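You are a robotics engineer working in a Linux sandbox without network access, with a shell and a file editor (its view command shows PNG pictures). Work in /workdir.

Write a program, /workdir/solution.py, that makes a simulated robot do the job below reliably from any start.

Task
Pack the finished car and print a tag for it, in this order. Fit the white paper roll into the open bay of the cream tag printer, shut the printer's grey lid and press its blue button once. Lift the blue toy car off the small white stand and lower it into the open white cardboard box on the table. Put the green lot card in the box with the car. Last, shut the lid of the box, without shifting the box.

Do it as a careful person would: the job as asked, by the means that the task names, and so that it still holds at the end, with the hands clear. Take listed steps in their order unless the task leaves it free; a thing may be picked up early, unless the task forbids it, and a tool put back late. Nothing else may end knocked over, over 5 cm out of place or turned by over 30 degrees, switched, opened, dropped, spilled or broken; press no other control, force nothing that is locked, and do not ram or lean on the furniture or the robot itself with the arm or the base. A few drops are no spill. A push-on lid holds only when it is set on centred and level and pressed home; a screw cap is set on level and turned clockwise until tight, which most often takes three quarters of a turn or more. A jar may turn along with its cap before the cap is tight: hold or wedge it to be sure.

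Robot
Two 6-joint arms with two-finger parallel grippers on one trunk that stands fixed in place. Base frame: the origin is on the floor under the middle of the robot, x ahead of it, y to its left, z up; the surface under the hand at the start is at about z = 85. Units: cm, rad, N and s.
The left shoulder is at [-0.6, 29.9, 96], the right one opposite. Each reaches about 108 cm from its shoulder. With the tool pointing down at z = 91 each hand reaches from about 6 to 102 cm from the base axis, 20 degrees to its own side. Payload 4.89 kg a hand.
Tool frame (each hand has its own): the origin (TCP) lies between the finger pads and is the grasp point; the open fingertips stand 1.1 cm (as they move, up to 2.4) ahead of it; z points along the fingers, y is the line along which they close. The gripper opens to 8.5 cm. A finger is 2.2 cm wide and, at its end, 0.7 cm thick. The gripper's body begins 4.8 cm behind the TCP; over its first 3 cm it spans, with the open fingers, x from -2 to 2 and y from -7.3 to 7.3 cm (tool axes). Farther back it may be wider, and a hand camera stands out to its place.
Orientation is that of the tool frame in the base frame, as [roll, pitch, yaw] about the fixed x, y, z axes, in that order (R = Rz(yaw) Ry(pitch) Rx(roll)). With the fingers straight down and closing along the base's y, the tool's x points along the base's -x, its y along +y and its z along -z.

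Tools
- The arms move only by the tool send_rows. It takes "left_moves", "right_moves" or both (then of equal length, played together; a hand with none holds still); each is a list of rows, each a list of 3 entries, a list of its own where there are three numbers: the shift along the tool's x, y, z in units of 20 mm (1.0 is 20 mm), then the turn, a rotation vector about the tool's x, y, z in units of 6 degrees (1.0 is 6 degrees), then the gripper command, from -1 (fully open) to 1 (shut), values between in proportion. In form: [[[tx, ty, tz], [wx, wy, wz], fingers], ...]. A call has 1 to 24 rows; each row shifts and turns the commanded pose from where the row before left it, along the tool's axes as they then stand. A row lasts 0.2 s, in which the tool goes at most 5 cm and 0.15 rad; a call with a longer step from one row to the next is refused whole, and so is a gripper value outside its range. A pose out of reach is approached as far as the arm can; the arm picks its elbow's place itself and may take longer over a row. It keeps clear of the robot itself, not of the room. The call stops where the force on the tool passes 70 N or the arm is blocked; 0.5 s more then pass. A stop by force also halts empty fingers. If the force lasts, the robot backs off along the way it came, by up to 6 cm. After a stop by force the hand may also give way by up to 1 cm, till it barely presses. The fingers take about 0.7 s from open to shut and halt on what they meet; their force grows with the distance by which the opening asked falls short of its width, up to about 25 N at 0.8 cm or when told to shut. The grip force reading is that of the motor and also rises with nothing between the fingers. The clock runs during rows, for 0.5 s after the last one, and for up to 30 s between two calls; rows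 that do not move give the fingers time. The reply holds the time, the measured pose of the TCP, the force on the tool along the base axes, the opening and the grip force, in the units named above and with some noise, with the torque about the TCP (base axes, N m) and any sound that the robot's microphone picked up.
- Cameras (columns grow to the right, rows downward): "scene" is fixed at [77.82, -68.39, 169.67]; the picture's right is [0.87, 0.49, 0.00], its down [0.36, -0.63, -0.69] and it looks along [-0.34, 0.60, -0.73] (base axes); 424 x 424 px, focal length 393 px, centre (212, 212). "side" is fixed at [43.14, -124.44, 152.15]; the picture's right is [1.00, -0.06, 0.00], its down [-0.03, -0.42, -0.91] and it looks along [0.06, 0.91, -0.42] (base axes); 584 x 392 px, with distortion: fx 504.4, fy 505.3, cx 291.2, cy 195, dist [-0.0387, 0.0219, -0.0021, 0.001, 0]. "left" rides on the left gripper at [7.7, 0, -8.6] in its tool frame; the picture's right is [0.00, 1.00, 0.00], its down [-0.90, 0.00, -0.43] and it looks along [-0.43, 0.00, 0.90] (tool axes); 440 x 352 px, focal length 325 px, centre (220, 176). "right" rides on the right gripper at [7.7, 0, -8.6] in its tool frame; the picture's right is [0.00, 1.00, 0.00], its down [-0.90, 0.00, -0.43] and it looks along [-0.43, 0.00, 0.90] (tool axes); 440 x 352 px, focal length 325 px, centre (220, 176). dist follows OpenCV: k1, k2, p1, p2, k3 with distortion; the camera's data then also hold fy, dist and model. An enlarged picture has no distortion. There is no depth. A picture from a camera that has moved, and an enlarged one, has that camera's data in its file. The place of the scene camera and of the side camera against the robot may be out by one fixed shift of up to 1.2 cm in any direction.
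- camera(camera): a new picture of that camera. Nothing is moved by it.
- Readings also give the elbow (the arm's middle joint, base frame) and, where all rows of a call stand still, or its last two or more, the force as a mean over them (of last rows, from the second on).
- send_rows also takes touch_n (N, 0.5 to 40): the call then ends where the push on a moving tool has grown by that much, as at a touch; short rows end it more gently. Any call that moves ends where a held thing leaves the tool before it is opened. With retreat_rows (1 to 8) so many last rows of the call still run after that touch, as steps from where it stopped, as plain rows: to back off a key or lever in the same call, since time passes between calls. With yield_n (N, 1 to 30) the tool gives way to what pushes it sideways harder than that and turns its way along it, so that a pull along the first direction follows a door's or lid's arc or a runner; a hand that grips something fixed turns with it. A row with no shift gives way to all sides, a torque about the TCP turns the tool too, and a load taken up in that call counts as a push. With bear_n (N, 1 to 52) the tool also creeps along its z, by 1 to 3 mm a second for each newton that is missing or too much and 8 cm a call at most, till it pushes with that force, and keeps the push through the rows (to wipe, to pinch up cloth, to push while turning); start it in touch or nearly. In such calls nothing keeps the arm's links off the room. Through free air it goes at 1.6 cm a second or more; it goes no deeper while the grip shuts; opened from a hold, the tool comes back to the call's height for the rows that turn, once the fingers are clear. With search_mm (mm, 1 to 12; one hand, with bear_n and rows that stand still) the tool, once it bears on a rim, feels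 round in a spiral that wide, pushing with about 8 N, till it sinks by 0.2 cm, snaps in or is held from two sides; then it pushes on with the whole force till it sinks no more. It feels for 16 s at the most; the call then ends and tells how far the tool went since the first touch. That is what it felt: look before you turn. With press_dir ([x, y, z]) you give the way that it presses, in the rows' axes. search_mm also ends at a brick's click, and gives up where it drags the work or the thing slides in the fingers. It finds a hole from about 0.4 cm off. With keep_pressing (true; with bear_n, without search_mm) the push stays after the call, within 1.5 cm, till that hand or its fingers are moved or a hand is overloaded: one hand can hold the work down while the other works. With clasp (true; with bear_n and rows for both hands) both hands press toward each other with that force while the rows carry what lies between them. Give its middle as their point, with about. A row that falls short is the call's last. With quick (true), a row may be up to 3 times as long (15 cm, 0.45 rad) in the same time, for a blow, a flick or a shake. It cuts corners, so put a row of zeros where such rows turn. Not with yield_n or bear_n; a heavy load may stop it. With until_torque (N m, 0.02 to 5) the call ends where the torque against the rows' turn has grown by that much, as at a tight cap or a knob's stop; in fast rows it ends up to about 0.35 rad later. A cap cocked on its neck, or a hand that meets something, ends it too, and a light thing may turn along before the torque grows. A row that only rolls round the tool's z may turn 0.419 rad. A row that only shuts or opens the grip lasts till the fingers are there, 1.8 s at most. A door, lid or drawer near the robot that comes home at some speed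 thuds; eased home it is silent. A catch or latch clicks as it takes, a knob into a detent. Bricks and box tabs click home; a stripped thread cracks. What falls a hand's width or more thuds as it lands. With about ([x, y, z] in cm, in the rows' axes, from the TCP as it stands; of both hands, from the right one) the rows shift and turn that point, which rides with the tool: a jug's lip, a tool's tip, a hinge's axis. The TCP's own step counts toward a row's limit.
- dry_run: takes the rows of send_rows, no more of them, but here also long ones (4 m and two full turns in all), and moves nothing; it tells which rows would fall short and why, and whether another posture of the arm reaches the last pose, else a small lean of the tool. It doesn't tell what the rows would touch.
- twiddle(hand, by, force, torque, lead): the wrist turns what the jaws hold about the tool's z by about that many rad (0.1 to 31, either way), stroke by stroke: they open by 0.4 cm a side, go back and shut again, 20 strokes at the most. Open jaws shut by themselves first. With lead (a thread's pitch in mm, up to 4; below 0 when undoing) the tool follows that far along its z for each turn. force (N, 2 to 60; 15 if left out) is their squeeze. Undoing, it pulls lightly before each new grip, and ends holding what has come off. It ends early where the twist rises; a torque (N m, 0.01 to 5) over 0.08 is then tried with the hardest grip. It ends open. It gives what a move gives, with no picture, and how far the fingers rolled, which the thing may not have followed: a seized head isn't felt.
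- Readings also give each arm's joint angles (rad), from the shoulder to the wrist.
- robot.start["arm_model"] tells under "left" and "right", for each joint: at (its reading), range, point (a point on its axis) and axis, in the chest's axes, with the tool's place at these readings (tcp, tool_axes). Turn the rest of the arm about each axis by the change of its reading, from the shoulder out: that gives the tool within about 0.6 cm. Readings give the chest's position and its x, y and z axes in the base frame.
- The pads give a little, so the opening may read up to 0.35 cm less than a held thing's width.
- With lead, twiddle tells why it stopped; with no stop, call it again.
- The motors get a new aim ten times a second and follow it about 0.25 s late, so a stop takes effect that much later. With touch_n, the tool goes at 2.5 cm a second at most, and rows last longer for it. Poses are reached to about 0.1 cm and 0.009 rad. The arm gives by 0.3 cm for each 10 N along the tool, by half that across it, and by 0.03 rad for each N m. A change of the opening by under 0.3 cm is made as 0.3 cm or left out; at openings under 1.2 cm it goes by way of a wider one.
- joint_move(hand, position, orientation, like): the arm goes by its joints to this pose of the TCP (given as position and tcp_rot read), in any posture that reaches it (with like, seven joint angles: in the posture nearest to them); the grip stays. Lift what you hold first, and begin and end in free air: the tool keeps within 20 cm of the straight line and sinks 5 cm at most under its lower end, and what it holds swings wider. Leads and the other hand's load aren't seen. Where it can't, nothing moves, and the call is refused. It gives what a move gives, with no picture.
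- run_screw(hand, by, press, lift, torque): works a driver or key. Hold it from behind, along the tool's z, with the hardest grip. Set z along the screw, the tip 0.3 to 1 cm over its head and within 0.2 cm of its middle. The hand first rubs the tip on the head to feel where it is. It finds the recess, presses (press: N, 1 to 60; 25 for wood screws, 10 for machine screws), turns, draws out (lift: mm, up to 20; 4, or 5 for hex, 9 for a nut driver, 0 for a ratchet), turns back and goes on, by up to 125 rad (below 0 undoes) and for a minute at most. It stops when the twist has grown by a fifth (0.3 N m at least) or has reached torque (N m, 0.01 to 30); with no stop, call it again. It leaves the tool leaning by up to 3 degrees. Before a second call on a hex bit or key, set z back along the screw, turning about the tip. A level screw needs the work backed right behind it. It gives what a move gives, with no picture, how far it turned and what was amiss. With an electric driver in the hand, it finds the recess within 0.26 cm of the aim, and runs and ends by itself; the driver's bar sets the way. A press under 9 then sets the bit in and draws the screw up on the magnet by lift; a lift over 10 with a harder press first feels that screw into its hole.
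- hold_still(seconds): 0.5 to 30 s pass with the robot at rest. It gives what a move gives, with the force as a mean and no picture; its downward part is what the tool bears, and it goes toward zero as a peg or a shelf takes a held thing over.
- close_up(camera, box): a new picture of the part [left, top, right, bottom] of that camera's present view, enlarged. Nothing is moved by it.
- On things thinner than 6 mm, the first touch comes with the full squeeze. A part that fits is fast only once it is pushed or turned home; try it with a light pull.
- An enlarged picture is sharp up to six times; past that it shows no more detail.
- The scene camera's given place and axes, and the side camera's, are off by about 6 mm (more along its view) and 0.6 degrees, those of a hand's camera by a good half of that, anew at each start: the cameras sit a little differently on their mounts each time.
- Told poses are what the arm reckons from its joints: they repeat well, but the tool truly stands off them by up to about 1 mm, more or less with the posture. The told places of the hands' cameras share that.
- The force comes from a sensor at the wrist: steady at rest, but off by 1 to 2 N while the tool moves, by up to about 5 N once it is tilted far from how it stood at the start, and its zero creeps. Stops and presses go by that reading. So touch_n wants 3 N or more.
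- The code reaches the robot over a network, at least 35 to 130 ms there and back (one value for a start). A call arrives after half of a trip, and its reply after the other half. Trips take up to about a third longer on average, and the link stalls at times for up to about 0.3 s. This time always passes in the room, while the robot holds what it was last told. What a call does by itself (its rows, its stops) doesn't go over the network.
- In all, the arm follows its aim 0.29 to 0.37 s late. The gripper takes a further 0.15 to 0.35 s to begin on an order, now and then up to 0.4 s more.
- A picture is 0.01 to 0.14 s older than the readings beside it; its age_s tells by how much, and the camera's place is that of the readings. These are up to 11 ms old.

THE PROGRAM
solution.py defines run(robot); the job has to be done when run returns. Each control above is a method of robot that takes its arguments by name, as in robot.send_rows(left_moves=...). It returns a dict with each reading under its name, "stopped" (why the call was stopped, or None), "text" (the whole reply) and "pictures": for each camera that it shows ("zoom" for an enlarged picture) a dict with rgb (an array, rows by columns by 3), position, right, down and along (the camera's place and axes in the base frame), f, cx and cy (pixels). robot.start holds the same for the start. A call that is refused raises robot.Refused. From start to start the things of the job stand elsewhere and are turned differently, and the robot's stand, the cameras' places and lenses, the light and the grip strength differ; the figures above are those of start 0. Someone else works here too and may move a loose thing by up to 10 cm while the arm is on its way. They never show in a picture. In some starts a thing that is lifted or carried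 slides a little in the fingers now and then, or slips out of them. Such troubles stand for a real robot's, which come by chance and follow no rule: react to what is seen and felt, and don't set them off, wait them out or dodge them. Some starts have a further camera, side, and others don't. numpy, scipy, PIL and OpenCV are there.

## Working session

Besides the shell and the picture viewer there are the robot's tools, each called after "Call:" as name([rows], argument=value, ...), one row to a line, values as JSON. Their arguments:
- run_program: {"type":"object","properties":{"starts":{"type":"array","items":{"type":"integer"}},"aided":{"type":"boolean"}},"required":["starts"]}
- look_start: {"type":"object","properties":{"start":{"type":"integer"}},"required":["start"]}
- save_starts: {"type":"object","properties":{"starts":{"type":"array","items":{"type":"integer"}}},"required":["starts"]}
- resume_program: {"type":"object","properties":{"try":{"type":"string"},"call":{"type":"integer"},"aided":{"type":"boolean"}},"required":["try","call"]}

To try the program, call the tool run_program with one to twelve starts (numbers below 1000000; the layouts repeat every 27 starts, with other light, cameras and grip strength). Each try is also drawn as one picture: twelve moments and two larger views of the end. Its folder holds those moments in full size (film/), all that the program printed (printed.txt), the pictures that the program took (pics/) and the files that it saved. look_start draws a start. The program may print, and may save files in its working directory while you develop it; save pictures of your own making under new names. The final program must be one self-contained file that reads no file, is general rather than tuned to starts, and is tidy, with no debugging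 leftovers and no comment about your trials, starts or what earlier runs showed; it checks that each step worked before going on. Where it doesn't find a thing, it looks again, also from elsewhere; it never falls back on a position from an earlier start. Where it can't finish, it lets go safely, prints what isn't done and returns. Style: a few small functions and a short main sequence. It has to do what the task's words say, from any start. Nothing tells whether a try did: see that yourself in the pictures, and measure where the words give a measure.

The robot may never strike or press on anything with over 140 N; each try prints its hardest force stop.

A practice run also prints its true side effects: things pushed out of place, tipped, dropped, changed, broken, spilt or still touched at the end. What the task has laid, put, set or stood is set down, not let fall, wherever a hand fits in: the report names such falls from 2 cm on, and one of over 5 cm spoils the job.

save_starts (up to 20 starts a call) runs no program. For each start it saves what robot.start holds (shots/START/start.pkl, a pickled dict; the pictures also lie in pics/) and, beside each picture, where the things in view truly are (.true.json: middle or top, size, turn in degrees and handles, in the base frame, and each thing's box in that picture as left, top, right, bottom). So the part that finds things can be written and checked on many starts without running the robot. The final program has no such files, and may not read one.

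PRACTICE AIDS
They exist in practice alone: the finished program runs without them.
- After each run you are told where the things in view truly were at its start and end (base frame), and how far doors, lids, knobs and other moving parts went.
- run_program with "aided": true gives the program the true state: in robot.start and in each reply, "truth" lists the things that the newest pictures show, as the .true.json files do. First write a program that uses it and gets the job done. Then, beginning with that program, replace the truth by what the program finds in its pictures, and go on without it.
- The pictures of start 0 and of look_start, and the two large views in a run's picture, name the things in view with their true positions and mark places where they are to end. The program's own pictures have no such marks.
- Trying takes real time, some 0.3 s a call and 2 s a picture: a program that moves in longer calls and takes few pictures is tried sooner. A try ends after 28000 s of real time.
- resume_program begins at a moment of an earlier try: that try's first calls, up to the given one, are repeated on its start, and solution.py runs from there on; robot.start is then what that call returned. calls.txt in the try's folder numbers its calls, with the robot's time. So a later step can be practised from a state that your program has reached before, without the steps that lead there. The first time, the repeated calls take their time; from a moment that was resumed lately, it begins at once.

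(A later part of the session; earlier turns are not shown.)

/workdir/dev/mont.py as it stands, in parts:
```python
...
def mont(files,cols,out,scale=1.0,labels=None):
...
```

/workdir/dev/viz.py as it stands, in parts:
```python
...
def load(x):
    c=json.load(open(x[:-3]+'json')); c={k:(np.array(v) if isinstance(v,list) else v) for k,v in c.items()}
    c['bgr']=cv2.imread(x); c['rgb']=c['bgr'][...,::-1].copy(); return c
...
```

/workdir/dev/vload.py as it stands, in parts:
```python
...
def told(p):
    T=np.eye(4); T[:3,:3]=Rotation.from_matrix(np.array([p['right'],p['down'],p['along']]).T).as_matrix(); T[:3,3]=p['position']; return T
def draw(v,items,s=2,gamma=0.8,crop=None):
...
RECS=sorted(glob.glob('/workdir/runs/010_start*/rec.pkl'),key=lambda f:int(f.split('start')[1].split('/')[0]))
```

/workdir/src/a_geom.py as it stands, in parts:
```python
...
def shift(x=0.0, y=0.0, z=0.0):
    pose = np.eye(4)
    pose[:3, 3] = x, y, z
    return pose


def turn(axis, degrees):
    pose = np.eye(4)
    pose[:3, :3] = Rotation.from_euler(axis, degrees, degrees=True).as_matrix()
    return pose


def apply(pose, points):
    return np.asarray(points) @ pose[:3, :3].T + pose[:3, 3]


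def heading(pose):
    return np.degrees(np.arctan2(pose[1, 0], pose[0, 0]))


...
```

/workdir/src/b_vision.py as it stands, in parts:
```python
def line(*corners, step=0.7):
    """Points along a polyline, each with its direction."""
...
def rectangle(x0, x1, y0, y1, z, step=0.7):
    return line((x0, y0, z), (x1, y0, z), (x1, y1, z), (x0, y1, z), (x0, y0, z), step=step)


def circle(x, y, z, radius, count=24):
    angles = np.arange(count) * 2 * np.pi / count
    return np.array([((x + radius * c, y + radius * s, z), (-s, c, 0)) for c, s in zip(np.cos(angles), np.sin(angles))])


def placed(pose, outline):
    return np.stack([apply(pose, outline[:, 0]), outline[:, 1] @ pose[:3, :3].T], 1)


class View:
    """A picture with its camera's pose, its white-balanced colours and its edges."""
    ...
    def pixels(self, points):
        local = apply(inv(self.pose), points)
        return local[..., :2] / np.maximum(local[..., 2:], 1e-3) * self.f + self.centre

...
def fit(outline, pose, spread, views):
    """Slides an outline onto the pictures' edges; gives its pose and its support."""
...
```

```bash
cd /workdir && cat src/a_geom.py src/b_vision.py dev/vload.py dev/t1.py dev/base.py dev/mont.py dev/pics.py solution.py
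```

```text
import cv2
import numpy as np
from scipy.spatial.transform import Rotation

# Poses are 4x4 matrices in the base frame; lengths are in cm and angles in degrees.


def shift(x=0.0, y=0.0, z=0.0):
    pose = np.eye(4)
    pose[:3, 3] = x, y, z
    return pose


def turn(axis, degrees):
    pose = np.eye(4)
    pose[:3, :3] = Rotation.from_euler(axis, degrees, degrees=True).as_matrix()
    return pose


def apply(pose, points):
    return np.asarray(points) @ pose[:3, :3].T + pose[:3, 3]


def heading(pose):
    return np.degrees(np.arctan2(pose[1, 0], pose[0, 0]))


inv = np.linalg.inv
DOWN = turn("y", 180)
MOUNT = shift(7.7, 0, -8.6) @ turn("y", -25.5) @ turn("z", 90)
TABLE = 85.0


def line(*corners, step=0.7):
    """Points along a polyline, each with its direction."""
    pieces = []
    for a, b in zip(np.array(corners[:-1], float), np.array(corners[1:], float)):
        count = max(2, round(np.linalg.norm(b - a) / step))
        pieces += [(a + (b - a) * (k + 0.5) / count, b - a) for k in range(count)]
    return np.array(pieces)


def rectangle(x0, x1, y0, y1, z, step=0.7):
    return line((x0, y0, z), (x1, y0, z), (x1, y1, z), (x0, y1, z), (x0, y0, z), step=step)


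def circle(x, y, z, radius, count=24):
    angles = np.arange(count) * 2 * np.pi / count
    return np.array([((x + radius * c, y + radius * s, z), (-s, c, 0)) for c, s in zip(np.cos(angles), np.sin(angles))])


def placed(pose, outline):
    return np.stack([apply(pose, outline[:, 0]), outline[:, 1] @ pose[:3, :3].T], 1)


class View:
    """A picture with its camera's pose, its white-balanced colours and its edges."""

    def __init__(self, picture, pose):
        self.pose, self.f = pose, picture["f"]
        self.centre = np.array([picture["cx"], picture["cy"]]) - 0.5
        rgb = cv2.GaussianBlur(picture["rgb"].astype(np.float32), (0, 0), 0.9)
        level = rgb.min(2)
        white = np.median(rgb[level >= np.percentile(level, 75)], 0)
        self.rgb = rgb / white
        self.fields = {0: self.trace_edges()}

    def trace_edges(self):
        """Thin edges, each as a vector at twice the angle of its direction."""
        soft = np.sqrt(self.rgb)
        dx, dy = cv2.Sobel(soft, -1, 1, 0) / 8, cv2.Sobel(soft, -1, 0, 1) / 8
        field = np.dstack([(dy * dy - dx * dx).sum(2), -2 * (dx * dy).sum(2)])
        power = np.linalg.norm(field, axis=2) + 1e-12
        strength = np.sqrt(power)
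        across = 0.5 * np.arctan2(-field[..., 1], -field[..., 0])
        v, u = np.indices(strength.shape, np.float32)
        sides = [cv2.remap(strength, u + s * np.cos(across), v + s * np.sin(across), cv2.INTER_LINEAR) for s in (1, -1)]
        grain = np.percentile(strength, 30)
        weight = np.clip((strength - 2 * grain - 0.002) / 0.012, 0, 1) * (strength >= np.maximum(*sides))
        return field * (weight / power)[..., None].astype(np.float32)

    def edges(self, blur):
        if blur not in self.fields:
            self.fields[blur] = cv2.GaussianBlur(self.fields[0], (0, 0), blur) * (2.5 * blur)
        return self.fields[blur]

    def pixels(self, points):
        local = apply(inv(self.pose), points)
        return local[..., :2] / np.maximum(local[..., 2:], 1e-3) * self.f + self.centre

    def at_height(self, pixel, z):
        ray = self.pose[:3, :3] @ np.append((np.asarray(pixel) - self.centre) / self.f, 1)
        return self.pose[:3, 3] + ray * (z - self.pose[2, 3]) / ray[2]

    def agreement(self, outline, poses, slack):
        """For each pose and outline point: 1 on a like edge, about 0 elsewhere, nan outside the picture."""
        local = (inv(self.pose) @ poses).astype(np.float32)
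        points = local[:, :3, :3] @ outline[:, 0].T.astype(np.float32) + local[:, :3, 3:]
        along = local[:, :3, :3] @ outline[:, 1].T.astype(np.float32)
        depth = np.maximum(points[:, 2], 1e-3)
        x, y = points[:, 0] / depth, points[:, 1] / depth
        dx, dy = along[:, 0] - x * along[:, 2], along[:, 1] - y * along[:, 2]
        blur = 2 ** int(np.clip(np.round(np.log2(slack * self.f / np.median(depth) + 1e-6)), 0, 4))
        u, v = x * np.float32(self.f) + np.float32(self.centre[0]), y * np.float32(self.f) + np.float32(self.centre[1])
        edge = cv2.remap(self.edges(blur), u, v, cv2.INTER_LINEAR, borderValue=(np.nan, np.nan))
        return np.clip((edge[..., 0] * (dx * dx - dy * dy) + edge[..., 1] * 2 * dx * dy) / (dx * dx + dy * dy + 1e-9), -0.2, 1)


def support(outline, poses, views, slack=0.0):
    """How much of the outline lies on edges, from 0 to 1, for each pose."""
    scores = []
    for start in range(0, len(poses), 4000):
        hits = np.hstack([view.agreement(outline, poses[start:start + 4000], slack) for view in views])
        seen = np.maximum(np.isfinite(hits).sum(1), 0.7 * len(outline) * len(views) ** 0.5)
        scores.append(np.nansum(hits, 1) / seen)
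    return np.concatenate(scores)


def nudged(pose, steps):
    """The pose after each step of x, y, z and three turns in its own axes."""
    moves = np.tile(np.eye(4), (len(steps), 1, 1))
    moves[:, :3, :3] = Rotation.from_rotvec(steps[:, 3:], degrees=True).as_matrix()
    moves[:, :3, 3] = steps[:, :3]
    return pose @ moves


def fit(outline, pose, spread, views):
    """Slides an outline onto the pictures' edges; gives its pose and its support."""
    random = np.random.default_rng(0)
    lever = np.radians(np.linalg.norm(outline[:, 0] - outline[:, 0].mean(0), axis=1).mean())
    mean, spread = np.zeros(6), np.array(spread, float)
    cover = np.diag(spread ** 2)
    slack = 0.5 * max(spread[:3].max(), spread[3:].max() * lever)
    for _ in range(16):
        steps = random.multivariate_normal(mean, cover, 250, method="eigh")
        best = steps[np.argsort(-support(outline, nudged(pose, steps), views, slack))[:30]]
        cover = 0.35 * cover + 0.65 * (best - mean).T @ (best - mean) / len(best)
        mean, slack = best.mean(0), slack * 0.72
    pose = nudged(pose, mean[None])
    return pose[0], support(outline, pose, views)[0]
import pickle,glob,sys,os
for f in sorted(glob.glob('/workdir/src/[a-c]_*.py')): exec(open(f).read())
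sys.path.insert(0,'/workdir/dev')
from mont import mont
np.set_printoptions(precision=2,suppress=True,linewidth=170)
def told(p):
    T=np.eye(4); T[:3,:3]=Rotation.from_matrix(np.array([p['right'],p['down'],p['along']]).T).as_matrix(); T[:3,3]=p['position']; return T
def draw(v,items,s=2,gamma=0.8,crop=None):
    im=cv2.resize((np.clip(v.rgb*0.85,0,1)**gamma*255).astype(np.uint8)[...,::-1],None,fx=s,fy=s,interpolation=cv2.INTER_CUBIC)
    allp=[]
    for (o,T),col in zip(items,[(0,0,255),(0,160,0),(255,0,255),(255,0,0)]*3):
        for u in v.pixels(apply(T,o[:,0])):
            if abs(u).max()<5000: cv2.circle(im,tuple(int(x) for x in np.round((u+0.5)*s-0.5)),1,col,-1); allp.append((u+.5)*s)
    if crop:
        c=np.mean(allp,0).astype(int); x=int(np.clip(c[0]-crop//2,0,im.shape[1]-crop)); y=int(np.clip(c[1]-crop//2,0,im.shape[0]-crop)); im=im[y:y+crop,x:x+crop]
    return im
RECS=sorted(glob.glob('/workdir/runs/010_start*/rec.pkl'),key=lambda f:int(f.split('start')[1].split('/')[0]))
from vload import *
def pads(g):
    yi,yo,ym,zt,zb,zc,xn,xf=g
    return np.concatenate([placed(np.diag([1,s,1,1.]),np.concatenate([
        line((-xf,yi,-1.6),(-xf,yi,0.5),step=.2), line((-.6,yi,zt),(.6,yi,zt),step=.12),
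        line((xn,yo,zb),(xn,yo,0.5),step=.2), line((xn,ym,zb),(xn,ym,0.5),step=.3),
        line((xn,ym,zb),(xn,yo,zb),step=.07), line((1.0,yi+.05,zc),(1.0,yo-.05,zc),step=.06)])) for s in(1,-1)])
g=np.array([4.25,4.9,4.42,1.1,-2.65,0.95,1.1,1.1])
sets=[]
for f in RECS:
    d=pickle.load(open(f,'rb'))
    for h in('left','right'): sets.append([View(l['pic'],np.eye(4)) for l in d['log'] if l['hand']==h][:3])
import time
for it in range(3):
    t=time.time()
    o=placed(inv(MOUNT),pads(g)); R=[fit(o,np.eye(4),[.25,.25,.25,0,0,0.3],vs) for vs in sets]
    E=np.array([r[0][:3,3] for r in R]); print('mean',E.mean(0),'std',E.std(0),'q',np.array([r[1] for r in R]),time.time()-t)
    for k in range(1,8):
        c=np.arange(-.12,.121,.02); sc=[]
        for dlt in c:
            g2=g.copy(); g2[k]+=dlt; o=placed(inv(MOUNT),pads(g2))
            sc.append(np.mean([support(o,r[0][None],vs)[0] for r,vs in zip(R,sets)]))
        g[k]+=c[np.argmax(sc)]
    print(g)
print(E.T); print(np.array([heading(r[0]) for r in R]))
o=placed(inv(MOUNT),pads(g))
mont([draw(sets[i][1],[(o,R[i][0])],3,0.55)[650:] for i in (0,3)]+[cv2.resize((np.linalg.norm(sets[3][2].fields[0],axis=2)*255).astype(np.uint8),None,fx=1.15,fy=1.15)[...,None].repeat(3,2)],1,'view/m1.png')
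import numpy as np, cv2, pickle
from scipy.spatial.transform import Rotation as Rot
def down(yaw=0.0):
    return Rot.from_euler('z',yaw).as_matrix()@np.diag([-1.,1,-1])
class Bot:
    def __init__(s,robot):
        s.r=robot; s.last=robot.start; s.g={'left':-1,'right':-1}
        s.truth={}; s.robot_start=robot.start['pictures']
        s.take(robot.start)
    def take(s,rep):
        if 'left_position' in rep: s.last=rep
        for t in rep.get('truth',[]) if isinstance(rep.get('truth',[]),list) else rep['truth']['things']: s.truth[t['name']]=t
        return rep
    def pose(s,h):
        return np.array(s.last[h+'_position'],float),Rot.from_euler('xyz',s.last[h+'_tcp_rot']).as_matrix()
    def rows(s,p0,R0,p,R,g,step=4.0,turn=0.14):
        w=Rot.from_matrix(R0.T@R).as_rotvec()
        n=int(max(1,np.ceil(np.linalg.norm(p-p0)/step),np.ceil(np.linalg.norm(w)/turn)))
        out=[];Rk=R0
        for k in range(n):
            out.append([list(Rk.T@(p-p0)/n/2),list(w/n/np.radians(6)),g])
            Rk=Rk@Rot.from_rotvec(w/n).as_matrix()
        return out
    def move(s,h,p,R=None,g=None,step=4.0,**kw):
        p0,R0=s.pose(h)
        if R is None:R=R0
        if g is not None:s.g[h]=g
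        rows=s.rows(p0,R0,np.array(p,float),R,s.g[h],step)
        for i in range(0,len(rows),24):
            rep=s.take(s.r.send_rows(**{h+'_moves':rows[i:i+24]},**kw))
            if rep['stopped']: print('stopped',rep['stopped']);break
        return rep
    def grip(s,h,g):
        s.g[h]=g
        return s.take(s.r.send_rows(**{h+'_moves':[[[0,0,0],[0,0,0],g]]}))
    def pic(s,c):
        return s.take(s.r.camera(camera=c))['pictures'][c]
def proj(c,P):
    d=np.array(P)-c['position']; z=d@c['along']
    return np.array([c['cx']+c['f']*(d@c['right'])/z,c['cy']+c['f']*(d@c['down'])/z]),z
def zoom(b,cam,P,half):
    c=b.robot_start[cam] if cam in ('scene','side') else b.pic(cam)
    u,z=proj(c,P); r=half*c['f']/z
    H,W=c['rgb'].shape[:2]; a=W/H
    u=np.clip(u,[r*a,r],[W-r*a,H-r])
    return b.take(b.r.close_up(camera=cam,box=[float(u[0]-r*a),float(u[1]-r),float(u[0]+r*a),float(u[1]+r)]))
def show(tag,r,h):
    print(tag,r[h+'_position'],'F',r[h+'_contact_force'],'w',r[h+'_gripper_width'],r[h+'_grip_force'],r['stopped'],[l for l in r['text'].split('\n') if not l.startswith(('left','right','chest','t:'))])
def rx(a): return Rot.from_euler('x',a,degrees=True).as_matrix()
def ry(a): return Rot.from_euler('y',a,degrees=True).as_matrix()
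def rz(a): return Rot.from_euler('z',a,degrees=True).as_matrix()
def gw(w): return float(np.clip(1-2*w/8.5,-1,1))
import sys,cv2,numpy as np
def mont(files,cols,out,scale=1.0,labels=None):
    ims=[cv2.imread(f) if isinstance(f,str) else f for f in files]
    ims=[cv2.resize(i,None,fx=scale,fy=scale,interpolation=cv2.INTER_AREA if scale<1 else cv2.INTER_CUBIC) for i in ims]
    h=max(i.shape[0] for i in ims);w=max(i.shape[1] for i in ims)
    rows=(len(ims)+cols-1)//cols
    M=np.zeros((rows*h,cols*w,3),np.uint8)
    for k,i in enumerate(ims):
        i=i.copy()
        if labels: cv2.putText(i,str(labels[k]),(4,16),0,0.55,(0,0,255),2)
        M[k//cols*h:k//cols*h+i.shape[0],k%cols*w:k%cols*w+i.shape[1]]=i
    cv2.imwrite(out,M)
import sys,glob; sys.path.insert(0,'dev')
from mont import mont
# usage: pics.py run cols scale idx...
d=glob.glob(f'runs/{sys.argv[1]}*')[0]
f=[x for x in sorted(glob.glob(d+'/pics/*.png')) if not x.split('/')[-1].startswith('000')]
print(len(f),[x.split('/')[-1][:-4] for x in f])
if len(sys.argv)>4: f=[f[int(i)] for i in sys.argv[4:]]
mont(f,int(sys.argv[2]),'view/m1.png',float(sys.argv[3]),labels=[x.split('/')[-1][:-4] for x in f])
import sys; sys.path.insert(0,'/workdir/dev')
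from base import *
Z=np.array([0,0,1.])
def aim(point,dist,heading=0,pitch=0):
    R=rz(heading)@ry(25.5-pitch)@down(0)
    return np.array(point)-dist*(R@[-.4305,0,.9026])-R@[7.7,0,-8.6],R
def run(robot):
    b=Bot(robot); log=[]
    def pic(h,tag):
        c=b.pic(h); log.append(dict(tag=tag,hand=h,pic=c,pose=b.pose(h),width=b.last[h+'_gripper_width']))
    def go(h,p,R):
        b.move(h,p,R,step=4.8)
        b.take(robot.send_rows(**{h+'_moves':[[[0,0,0],[0,0,0],-1]]}))
    for h in('left','right'): log.append(dict(tag='start',hand=h,pic=robot.start['pictures'][h],pose=b.pose(h),width=8.5))
    for h,s in(('left',1),('right',-1)):
        go(h,*aim([72,28*s,85],56,0,12)); pic(h,'survey')
        go(h,*aim([48,20*s,85],56,0,5)); pic(h,'survey')
    T=b.truth
    go('left',[40,42,125],down(0))
    bay=np.array(T['print button']['centre'])+[6.9,3.4,0]
    go('right',[bay[0]-4,bay[1],110],down(0)); pic('right','printer')
    c=np.array(T['lot card']['centre'])
    go('right',*aim(c+[2,0,0],33,0,5)); pic('right','card')
    go('right',*aim(c,33,60,30)); pic('right','card')
    x=np.array(T['toy box']['centre'])
    go('right',*aim(x+[0,4,3],48,90,38)); pic('right','watch')
    go('right',[40,-50,125],down(0))
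    go('left',*aim(x+[3,0,0],44,0,5)); pic('left','box')
    r=np.array(T['tag roll']['centre'])
    go('left',[r[0],r[1],112],down(0)); pic('left','roll')
    c=np.array(T['toy car']['centre'])
    go('left',[c[0],c[1],112],down(np.radians(55))); pic('left','car')
    pickle.dump(dict(log=log,truth=T),open('rec.pkl','wb'))
```

```bash
cd /workdir && cat > dev/t2.py <<'E'
from vload import *
d=pickle.load(open(RECS[0],'rb'))
for k,t in d['truth'].items(): print(k,{a:b for a,b in t.items() if a not in('name',)})
print([ (l['tag'],l['hand']) for l in d['log']])
ims=[l['pic']['rgb'][...,::-1].copy() for l in d['log']]
mont(ims,4,'view/m1.png',1.0,labels=[l['tag']+' '+l['hand'] for l in d['log']])
E
python3 dev/t2.py; ls data; cat runs/010_start1/printed.txt | head; ls runs/010_start1
```

```text
tag roll {'centre': [36.9, -9.1, 88.0], 'size': [5.8, 5.8, 6.0], 'yaw': 146.0, 'tilt': 0, 'foot_top_z': [85.0, 91.0]}
printer lid {'centre': [89.1, -25.5, 98.4], 'handles': [[88.4, -25.5, 103.5]], 'moves': 'turns', 'axis': [0.0, 1.0, 0.0], 'pivot': [89.8, -25.5, 93.8], 'now': 80.0, 'shut_open': [0.0, 105.0]}
print button {'centre': [77.5, -28.9, 93.5], 'handles': [[77.5, -28.9, 93.9]], 'moves': 'slides', 'axis': [0.0, 0.0, -1.0], 'now': -0.0, 'shut_open': [0.0, 0.3]}
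toy car {'centre': [58.7, 34.2, 91.5], 'size': [8.4, 16.4, 5.4], 'yaw': -35.0, 'tilt': 0, 'foot_top_z': [88.7, 94.2]}
toy box {'centre': [37.0, 11.1, 89.3], 'size': [19.5, 11.2, 8.6], 'yaw': -1.0, 'tilt': 0, 'foot_top_z': [85.0, 93.6]}
lot card {'centre': [38.9, -37.0, 91.7], 'size': [12.7, 7.6, 0.0], 'yaw': -90.0, 'tilt': 7, 'foot_top_z': [90.8, 92.6]}
box lid {'centre': [37.1, 17.7, 99.8], 'handles': [[37.1, 18.6, 104.6]], 'moves': 'turns', 'axis': [-1.0, 0.01, 0.0], 'pivot': [37.1, 16.7, 93.7], 'now': 100.0, 'shut_open': [0.0, 150.0]}
direction switch {'centre': [61.5, -11.5, 103.9], 'handles': [[61.1, -11.5, 103.9]], 'moves': 'slides', 'axis': [0.0, 0.0, 1.0], 'now': -0.5, 'shut_open': [-0.5, 0.5]}
bonnet screw {'centre': [56.8, 31.5, 92.3], 'size': [0.9, 0.9, 1.0], 'yaw': -35.0, 'tilt': 0, 'foot_top_z': [91.8, 92.8]}
front left wheel {'centre': [58.9, 28.1, 89.7], 'moves': 'turns', 'axis': [0.82, -0.57, 0.0], 'pivot': [58.9, 28.1, 89.7], 'now': 0.0, 'shut_open': [0.0, 360.0]}
front right wheel {'centre': [52.9, 32.3, 89.7], 'moves': 'turns', 'axis': [0.82, -0.57, 0.0], 'pivot': [52.9, 32.3, 89.7], 'now': 0.0, 'shut_open': [0.0, 360.0]}
car roof {'centre': [56.0, 16.4, 85.3], 'size': [5.7, 4.5, 0.7], 'yaw': -80.0, 'tilt': 0, 'foot_top_z': [85.0, 85.7]}
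start button {'centre': [61.9, 6.5, 88.7], 'handles': [[61.9, 6.5, 89.1]], 'moves': 'slides', 'axis': [0.0, 0.0, -1.0], 'now': -0.0, 'shut_open': [0.0, 0.3]}
roof screw {'centre': [60.1, 36.2, 94.2], 'size': [0.9, 0.9, 1.0], 'yaw': -35.0, 'tilt': 0, 'foot_top_z': [93.7, 94.7]}
cordless screwdriver {'centre': [63.5, -11.5, 97.5], 'size': [3.4, 3.4, 17.7], 'yaw': -90.0, 'tilt': 0, 'foot_top_z': [88.6, 106.3]}
rear left wheel {'centre': [64.6, 36.3, 89.7], 'moves': 'turns', 'axis': [0.82, -0.57, 0.0], 'pivot': [64.6, 36.3, 89.7], 'now': 0.0, 'shut_open': [0.0, 360.0]}
tape measure {'centre': [39.0, -37.0, 88.3], 'size': [7.2, 3.2, 6.7], 'yaw': -90.0, 'tilt': 1, 'foot_top_z': [85.0, 91.7]}
spare wheel {'centre': [55.8, -21.5, 86.0], 'size': [3.4, 3.4, 1.2], 'yaw': -82.0, 'tilt': 0, 'foot_top_z': [85.4, 86.6]}
parts tray {'centre': [53.2, -10.0, 86.2], 'size': [8.5, 5.5, 2.4], 'yaw': -92.0, 'tilt': 0, 'foot_top_z': [85.0, 87.4]}
tag printer {'centre': [79.8, -25.5, 89.2], 'size': [11.0, 20.3, 8.5], 'yaw': -90.0, 'tilt': 0, 'foot_top_z': [85.0, 93.5]}
printer roll bay {'top': [84.4, -25.5, 86.4], 'size': [7.2, 8.6], 'yaw': -90.0}
lamp switch {'centre': [101.9, -20.0, 96.0], 'handles': [[101.9, -20.0, 96.4]], 'moves': 'turns', 'axis': [0.0, 1.0, 0.0], 'pivot': [102.0, -20.0, 95.8], 'now': -12.0, 'shut_open': [-12.0, 12.0]}
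rubber stamp {'centre': [82.0, -40.0, 88.9], 'size': [6.2, 3.2, 7.8], 'yaw': 0.0, 'tilt': 0, 'foot_top_z': [85.0, 92.8], 'handles': [[82.0, -40.0, 91.1]]}
charging dock plug {'centre': [97.8, -17.2, 90.8], 'size': [3.6, 4.0, 4.3], 'yaw': -90.0, 'tilt': 90, 'foot_top_z': [88.8, 92.8]}
charging dock cord {'centre': [83.3, -14.2, 85.5], 'corners': [[96.9, -17.1, 85.7], [67.5, -11.5, 85.7], [67.5, -11.5, 85.7], [96.9, -17.1, 85.7]], 'top_z': 87.8}
tag printer plug {'centre': [97.8, -40.0, 90.8], 'size': [3.6, 4.0, 4.3], 'yaw': -90.0, 'tilt': 90, 'foot_top_z': [88.8, 92.8]}
tag printer cord {'centre': [93.9, -35.0, 85.7], 'corners': [[97.2, -39.7, 85.8], [90.1, -27.5, 86.2], [90.1, -27.5, 86.2], [95.5, -40.0, 85.4]], 'top_z': 87.8}
bench scale {'centre': [63.5, -48.5, 85.9], 'size': [17.0, 22.0, 1.8], 'yaw': -90.0, 'tilt': 0, 'foot_top_z': [85.0, 86.8]}
bench scale tare button {'centre': [54.9, -54.0, 86.9], 'handles': [[54.9, -54.0, 87.1]], 'moves': 'slides', 'axis': [0.0, 0.0, -1.0], 'now': -0.0, 'shut_open': [0.0, 0.2]}
spare screw {'centre': [54.4, -8.8, 85.8], 'size': [0.9, 1.2, 0.9], 'yaw': 15.0, 'tilt': 0, 'foot_top_z': [85.4, 86.3]}
stop button {'centre': [61.9, 0.5, 88.7], 'handles': [[61.9, 0.5, 89.1]], 'moves': 'slides', 'axis': [0.0, 0.0, -1.0], 'now': -0.0, 'shut_open': [0.0, 0.3]}
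first test roller {'centre': [72.3, 3.5, 89.4], 'moves': 'turns', 'axis': [0.0, -1.0, 0.0], 'pivot': [72.3, 3.5, 89.4], 'now': 0.0, 'shut_open': [0.0, 360.0]}
second test roller {'centre': [75.0, 3.5, 89.4], 'moves': 'turns', 'axis': [0.0, -1.0, 0.0], 'pivot': [75.0, 3.5, 89.4], 'now': 0.0, 'shut_open': [0.0, 360.0]}
[('start', 'left'), ('start', 'right'), ('survey', 'left'), ('survey', 'left'), ('survey', 'right'), ('survey', 'right'), ('printer', 'right'), ('card', 'right'), ('card', 'right'), ('watch', 'right'), ('box', 'left'), ('roll', 'left'), ('car', 'left')]
calls.txt
film
film.png
pics
printed.txt
rec.pkl
solution.py
```

View /workdir/view/m1.png

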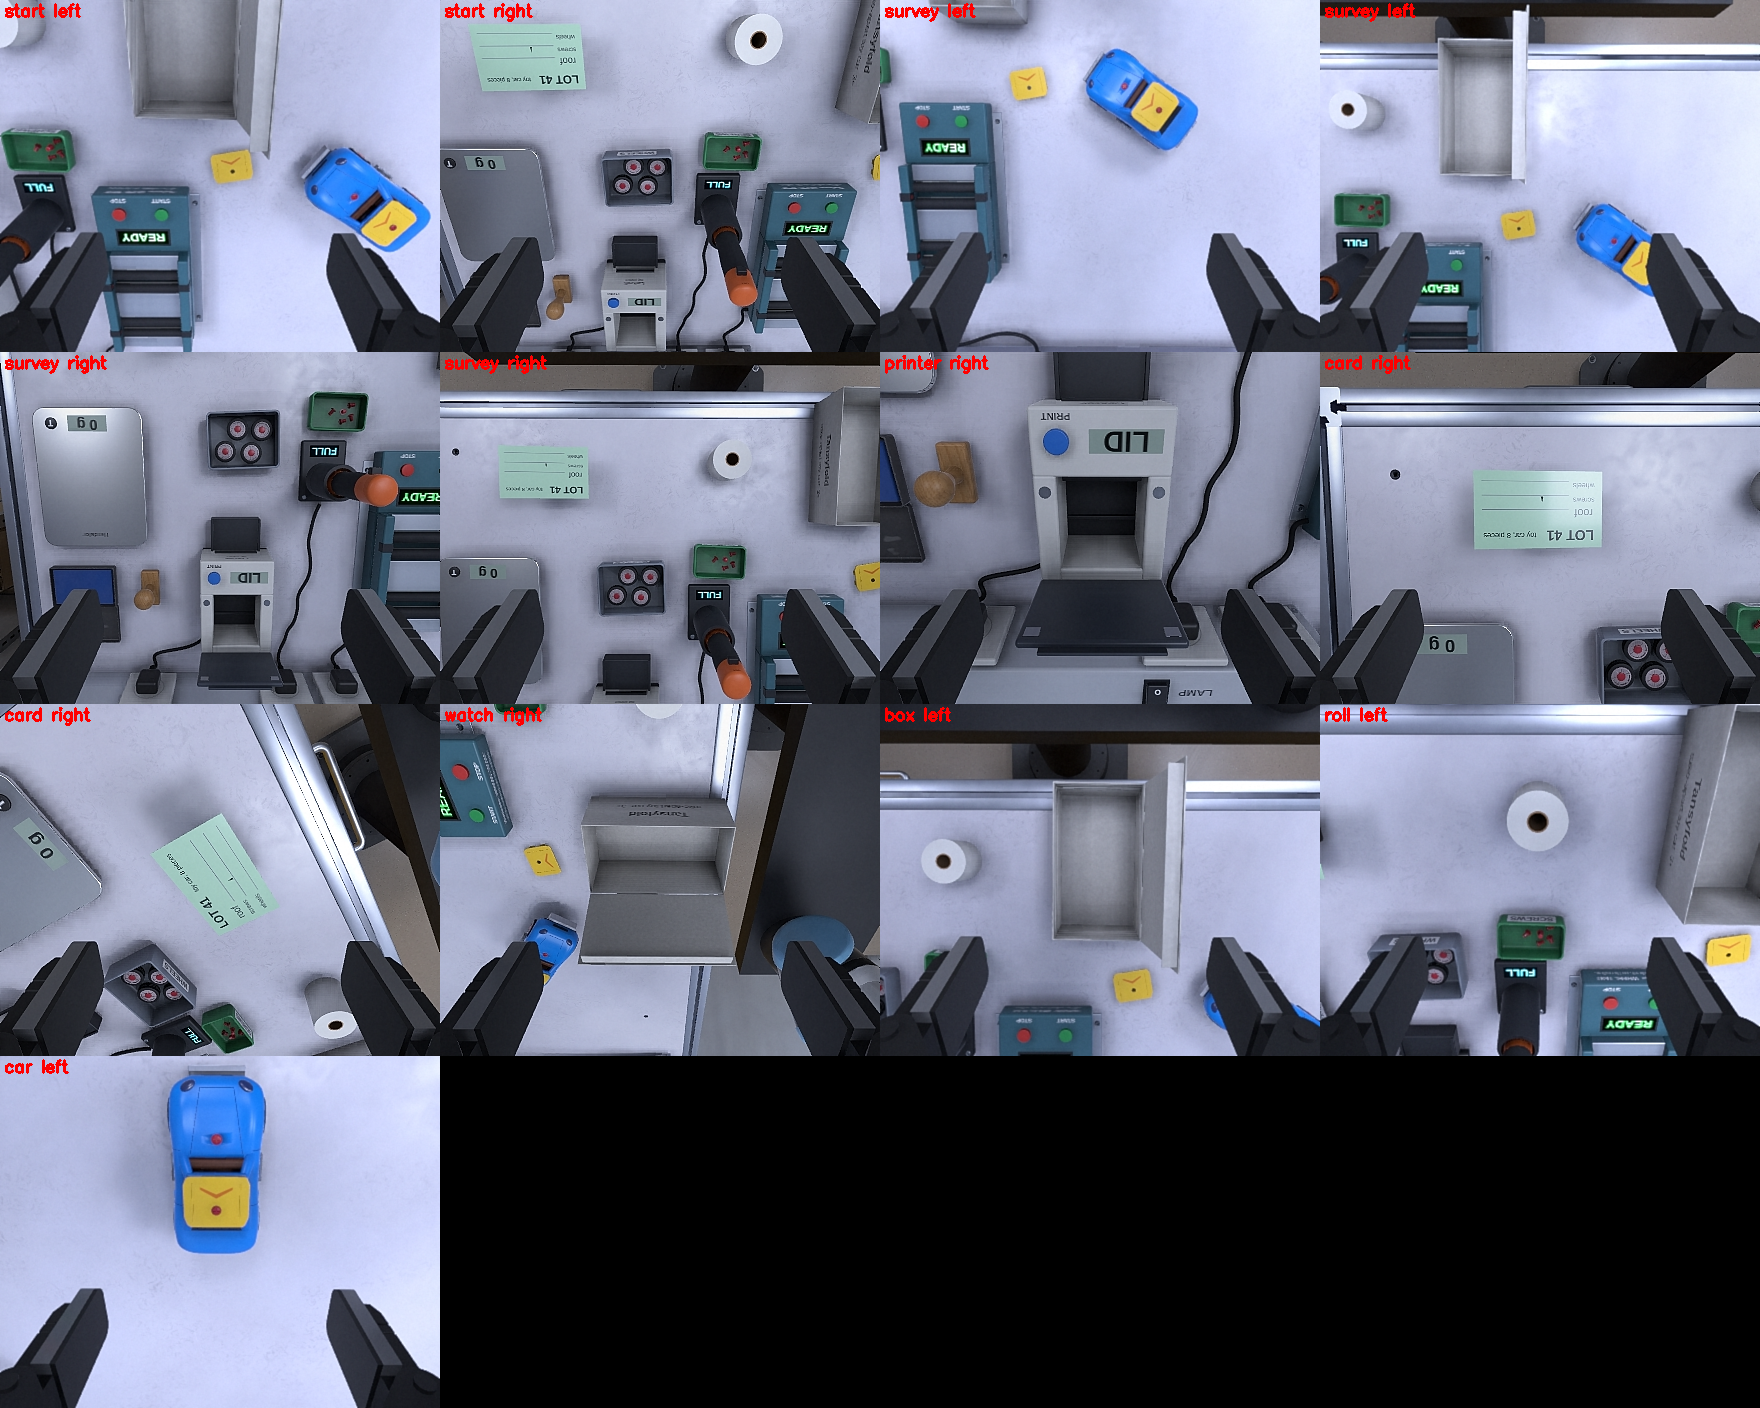

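```bash
cd /workdir && cat >> src/b_vision.py <<'E'


def mirrored(outline):
    """The outline together with its mirror image in y."""
    return np.concatenate([outline, outline * (1, -1, 1)])


OPEN_PADS = mirrored(np.concatenate([
    line((-1.06, 4.25, -1.6), (-1.06, 4.25, 0.5), step=0.2),
    line((-0.6, 4.25, 1.08), (0.6, 4.25, 1.08), step=0.12),
    line((1.0, 4.3, 0.89), (1.0, 4.87, 0.89), step=0.06),
    line((1.1, 4.92, -2.63), (1.1, 4.92, 0.5), step=0.2),
    line((1.1, 4.4, -2.63), (1.1, 4.4, 0.5), step=0.3),
    line((1.1, 4.4, -2.63), (1.1, 4.92, -2.63), step=0.07)]))


def mount_error(pictures):
    """How a hand's camera truly sits on its mount, from where it sees its own open pads."""
    views = [View(picture, np.eye(4)) for picture in pictures]
    pads = placed(inv(MOUNT), OPEN_PADS)
    tries = [fit(pads, shift(z=depth), (0.3, 0.3, 0.4, 0, 0, 0.3), views) for depth in (-0.8, 0, 0.8)]
    error, quality = max(tries, key=lambda found: found[1])
    return inv(error) if quality > 0.4 else np.eye(4)
E
cat >> dev/vload.py <<'E'
def load(f):
    """views by tag with calibrated cameras, truth"""
    d=pickle.load(open(f,'rb')); cf=f.replace('rec.pkl','cal.pkl')
    if not os.path.exists(cf):
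        pickle.dump({h:mount_error([l['pic'] for l in d['log'] if l['hand']==h][:3]) for h in('left','right')},open(cf,'wb'))
    cal=pickle.load(open(cf,'rb')); V={}
    for l in d['log']:
        v=View(l['pic'],told(l['pic'])@cal[l['hand']]); v.raw=told(l['pic']); V.setdefault(l['tag'],[]).append(v)
    return V,d['truth']
def tpose(t,z=None,dyaw=0):
    c=list(t.get('centre',t.get('top')))
    if z is not None:c[2]=z
    return shift(*c)@turn('z',t.get('yaw',0)+dyaw)
def err(T,P):
    D=inv(T)@P; return np.array([*D[:3,3],heading(D)])
E
cat > dev/t2.py <<'E'
from vload import *
ROLL=np.concatenate([circle(0,0,3,2.9,40),circle(0,0,3,1.0,16)])
RIM=rectangle(-9.7,9.7,-5.55,5.55,8.6)
res=[]
for f in RECS:
    V,T=load(f); row=[]
    for raw in(0,1):
        for tag,o,P,sp in(('roll',ROLL,tpose(T['tag roll'])@turn('z',-T['tag roll']['yaw']),[.6,.6,.6,0,0,0]),('box',RIM,tpose(T['toy box'],85),[.6,.6,0,0,0,1])):
            v=V[tag][0]; keep=v.pose
            if raw: v.pose=v.raw
            p,q=fit(o,P,sp,[v]); v.pose=keep
            row+=list(p[:3,3]-P[:3,3])+[q]
    res.append(row); print(np.array(row))
print(np.mean(res,0));print(np.std(res,0))
E
python3 dev/t2.py
```

```text
[ 0.16 -0.22  0.04  0.76  0.08 -0.18 -0.    0.76  0.4  -0.28 -0.19  0.76  0.22 -0.24  0.    0.76]
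[-0.04 -0.01  0.    0.77 -0.18 -0.13  0.    0.6   0.22 -0.14  0.11  0.77  0.1  -0.26  0.    0.61]
[ 0.25 -0.09 -0.19  0.75  0.33 -0.44  0.    0.47  0.45 -0.12 -0.96  0.75  0.44 -0.63 -0.    0.43]
[-0.15 -0.07 -0.1   0.77 -0.1  -0.08  0.    0.7  -0.18  0.31 -0.34  0.77 -0.17  0.28 -0.    0.64]
[ 0.22  0.13  0.04  0.75  0.2   0.14  0.    0.68 -0.32  0.29  1.17  0.75  0.32  0.59  0.    0.69]
[-0.09 -0.05  0.05  0.73  0.14 -0.18 -0.    0.56 -0.27 -0.02  0.53  0.73  0.08 -0.15  0.    0.67]
[-0.1  -0.08 -0.13  0.81 -0.26 -0.12 -0.    0.83 -0.35  0.03 -0.11  0.81 -0.29 -0.04 -0.    0.82]
[-0.08  0.01 -0.07  0.72  0.08 -0.12  0.    0.53 -0.4   0.22  0.48  0.72  0.01  0.27 -0.    0.68]
[ 0.13 -0.07 -0.2   0.79  0.02  0.02 -0.    0.6   0.01 -0.11 -0.15  0.79 -0.09 -0.03 -0.    0.61]
[-0.06 -0.28  0.11  0.74 -0.03 -0.55  0.    0.59 -0.1  -0.35 -0.22  0.74 -0.15 -0.67  0.    0.57]
[ 0.07  0.1  -0.1   0.77 -0.04  0.03  0.    0.65  0.07  0.11 -0.4   0.77 -0.15 -0.05  0.    0.62]
[ 0.1   0.08 -0.05  0.77  0.39 -0.    0.    0.59  0.2  -0.12  0.61  0.76  0.65 -0.11  0.    0.79]
[ 0.03 -0.05 -0.05  0.76  0.05 -0.14  0.    0.63 -0.02 -0.02  0.04  0.76  0.08 -0.09 -0.    0.66]
[0.13 0.12 0.09 0.02 0.19 0.19 0.   0.1  0.28 0.2  0.54 0.02 0.27 0.34 0.   0.1 ]
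```

```bash
cd /workdir && cat > dev/t2.py <<'E'
from vload import *
RIM=rectangle(-9.75,9.75,-5.6,5.6,8.6,step=2)
def lid(a): return shift(0,5.6,8.7)@turn('x',-a)
LID=np.concatenate([line((-9.75,0,0),(-9.75,-11.15,0),(9.75,-11.15,0),(9.75,0,0),step=2),line((-9.5,-11.1,-2),(9.5,-11.1,-2),step=2)])
ims=[]
for f in (RECS[1],RECS[3],RECS[6]):
    V,T=load(f); P=tpose(T['toy box'],85)
    for tag in('box','watch'):
        v=V[tag][0]; p,q=fit(RIM,P,[.3,.3,0,0,0,.5],[v])
        ims.append(draw(v,[(RIM,p),(LID,p@lid(T['box lid']['now'])),(rectangle(-9.5,9.5,-5.35,5.35,0.2,step=2),p)],3,1.0,crop=620))
mont(ims,3,'view/m1.png')
E
python3 dev/t2.py
```

```text
(no output)
```

View /workdir/view/m1.png

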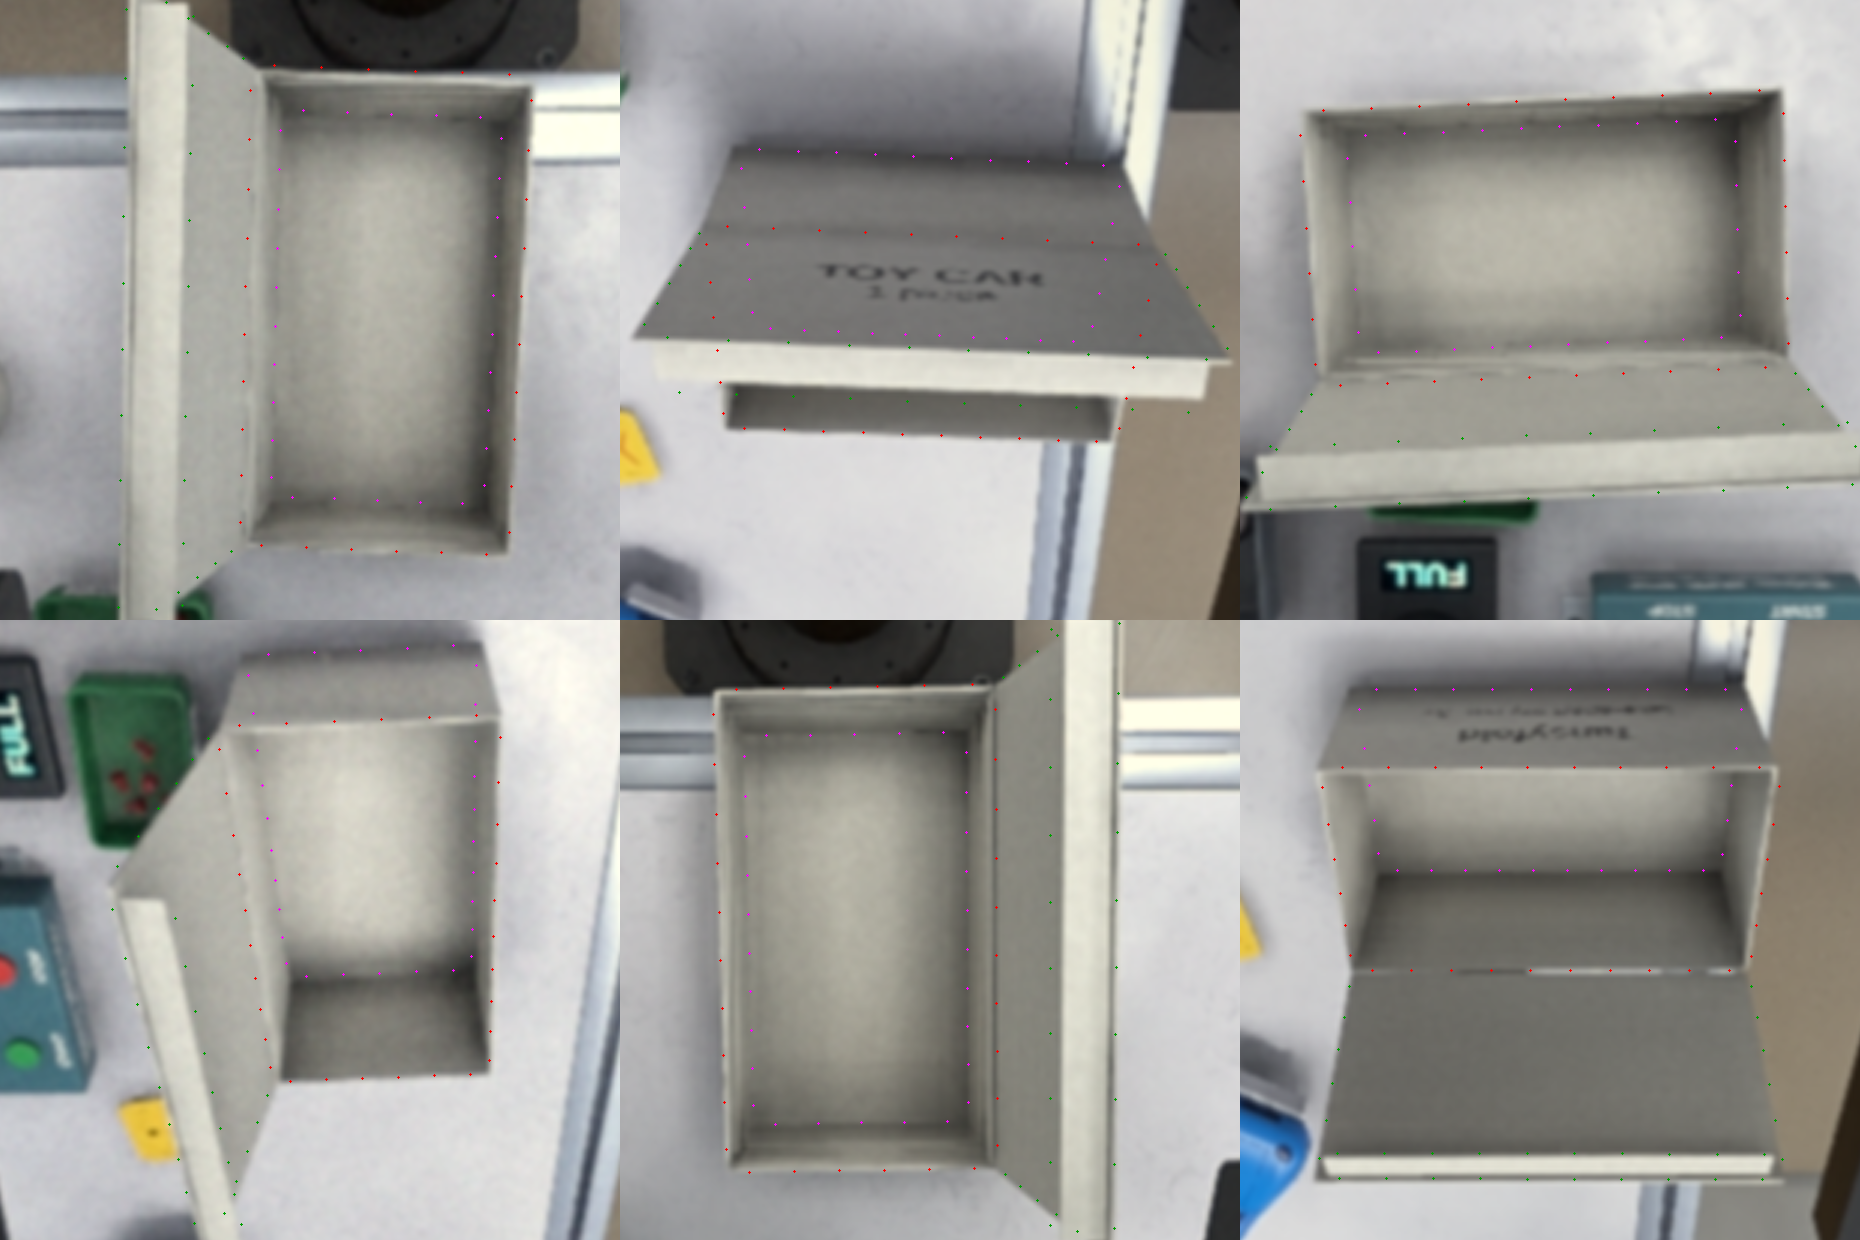

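```bash
cd /workdir && cat > dev/t2.py <<'E'
from vload import *
def ortho(v,P,z,half,s=40):
    xs=np.arange(-half[0],half[0],1/s); ys=np.arange(half[1],-half[1],-1/s)
    X,Y=np.meshgrid(xs,ys); pts=apply(P,np.dstack([X,Y,np.full_like(X,z)])); uv=v.pixels(pts).astype(np.float32)
    return cv2.remap(v.rgb,uv[...,0],uv[...,1],cv2.INTER_CUBIC)
def grid(im,half,s=40):
    im=(np.clip(im,0,1)**0.8*255).astype(np.uint8)[...,::-1].copy()
    for x in range(-int(half[0]),int(half[0])+1):
        u=int((x+half[0])*s); cv2.putText(im,str(x),(u-6,12),0,.4,(0,0,255),1)
        for y in range(-int(half[1]),int(half[1])+1):
            w=int((half[1]-y)*s); cv2.circle(im,(u,w),1,(0,0,255),-1); cv2.putText(im,str(y),(2,w+4),0,.4,(0,0,255),1)
    return im
A=[];B=[];C=[]
for f in RECS:
    V,T=load(f)
    A.append(ortho(V['printer'][0],shift(*T['printer roll bay']['top'][:2],0),93.4,(11,7)))
    B.append(ortho(V['car'][0],tpose(T['toy car'],0,90),94.2,(11,7)))
    C.append(ortho(V['car'][0],tpose(T['toy car'],0,90),91.5,(11,7)))
    print(T['printer roll bay'],T['print button']['centre'],T['toy car']['centre'],T['toy car']['yaw'],T['roof screw']['centre'],T['bonnet screw']['centre'])
mont([grid(A[0],(11,7)),grid(np.mean(A,0),(11,7)),grid(np.mean(B,0),(11,7)),grid(np.mean(C,0),(11,7))],2,'view/m1.png')
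E
python3 dev/t2.py
```

```text
{'name': 'printer roll bay', 'top': [84.4, -25.5, 86.4], 'size': [7.2, 8.6], 'yaw': -90.0} [77.5, -28.9, 93.5] [58.7, 34.2, 91.5] -35.0 [60.1, 36.2, 94.2] [56.8, 31.5, 92.3]
{'name': 'printer roll bay', 'top': [89.4, -30.5, 86.4], 'size': [7.2, 8.6], 'yaw': -90.0} [82.5, -33.9, 93.5] [63.7, 29.2, 91.5] -35.0 [65.1, 31.2, 94.2] [61.8, 26.5, 92.3]
{'name': 'printer roll bay', 'top': [84.4, -25.5, 86.4], 'size': [7.2, 8.6], 'yaw': -90.0} [77.5, -28.9, 93.5] [58.7, 34.2, 91.5] -35.0 [60.1, 36.2, 94.2] [56.8, 31.5, 92.3]
{'name': 'printer roll bay', 'top': [89.4, -25.5, 86.4], 'size': [7.2, 8.6], 'yaw': -90.0} [82.5, -28.9, 93.5] [63.7, 34.2, 91.5] -35.0 [65.1, 36.2, 94.2] [61.8, 31.5, 92.3]
{'name': 'printer roll bay', 'top': [89.4, -20.5, 86.4], 'size': [7.2, 8.6], 'yaw': -90.0} [82.5, -23.9, 93.5] [63.7, 39.2, 91.5] -35.0 [65.1, 41.2, 94.2] [61.8, 36.5, 92.3]
{'name': 'printer roll bay', 'top': [89.4, -20.5, 86.4], 'size': [7.2, 8.6], 'yaw': -90.0} [82.5, -23.9, 93.5] [63.7, 39.2, 91.5] -35.0 [65.1, 41.2, 94.2] [61.8, 36.5, 92.3]
{'name': 'printer roll bay', 'top': [89.4, -30.5, 86.4], 'size': [7.2, 8.6], 'yaw': -90.0} [82.5, -33.9, 93.5] [63.7, 29.2, 91.5] -35.0 [65.1, 31.2, 94.2] [61.8, 26.5, 92.3]
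{'name': 'printer roll bay', 'top': [84.4, -30.5, 86.4], 'size': [7.2, 8.6], 'yaw': -90.0} [77.5, -33.9, 93.5] [58.7, 29.2, 91.5] -35.0 [60.1, 31.2, 94.2] [56.8, 26.5, 92.3]
{'name': 'printer roll bay', 'top': [84.4, -25.5, 86.4], 'size': [7.2, 8.6], 'yaw': -90.0} [77.5, -28.9, 93.5] [58.7, 34.2, 91.5] -35.0 [60.1, 36.2, 94.2] [56.8, 31.5, 92.3]
{'name': 'printer roll bay', 'top': [84.4, -20.5, 86.4], 'size': [7.2, 8.6], 'yaw': -90.0} [77.5, -23.9, 93.5] [58.7, 39.2, 91.5] -35.0 [60.1, 41.2, 94.2] [56.8, 36.5, 92.3]
{'name': 'printer roll bay', 'top': [84.4, -30.5, 86.4], 'size': [7.2, 8.6], 'yaw': -90.0} [77.5, -33.9, 93.5] [58.7, 29.2, 91.5] -35.0 [60.1, 31.2, 94.2] [56.8, 26.5, 92.3]
{'name': 'printer roll bay', 'top': [84.4, -20.5, 86.4], 'size': [7.2, 8.6], 'yaw': -90.0} [77.5, -23.9, 93.5] [58.7, 39.2, 91.5] -35.0 [60.1, 41.2, 94.2] [56.8, 36.5, 92.3]
```

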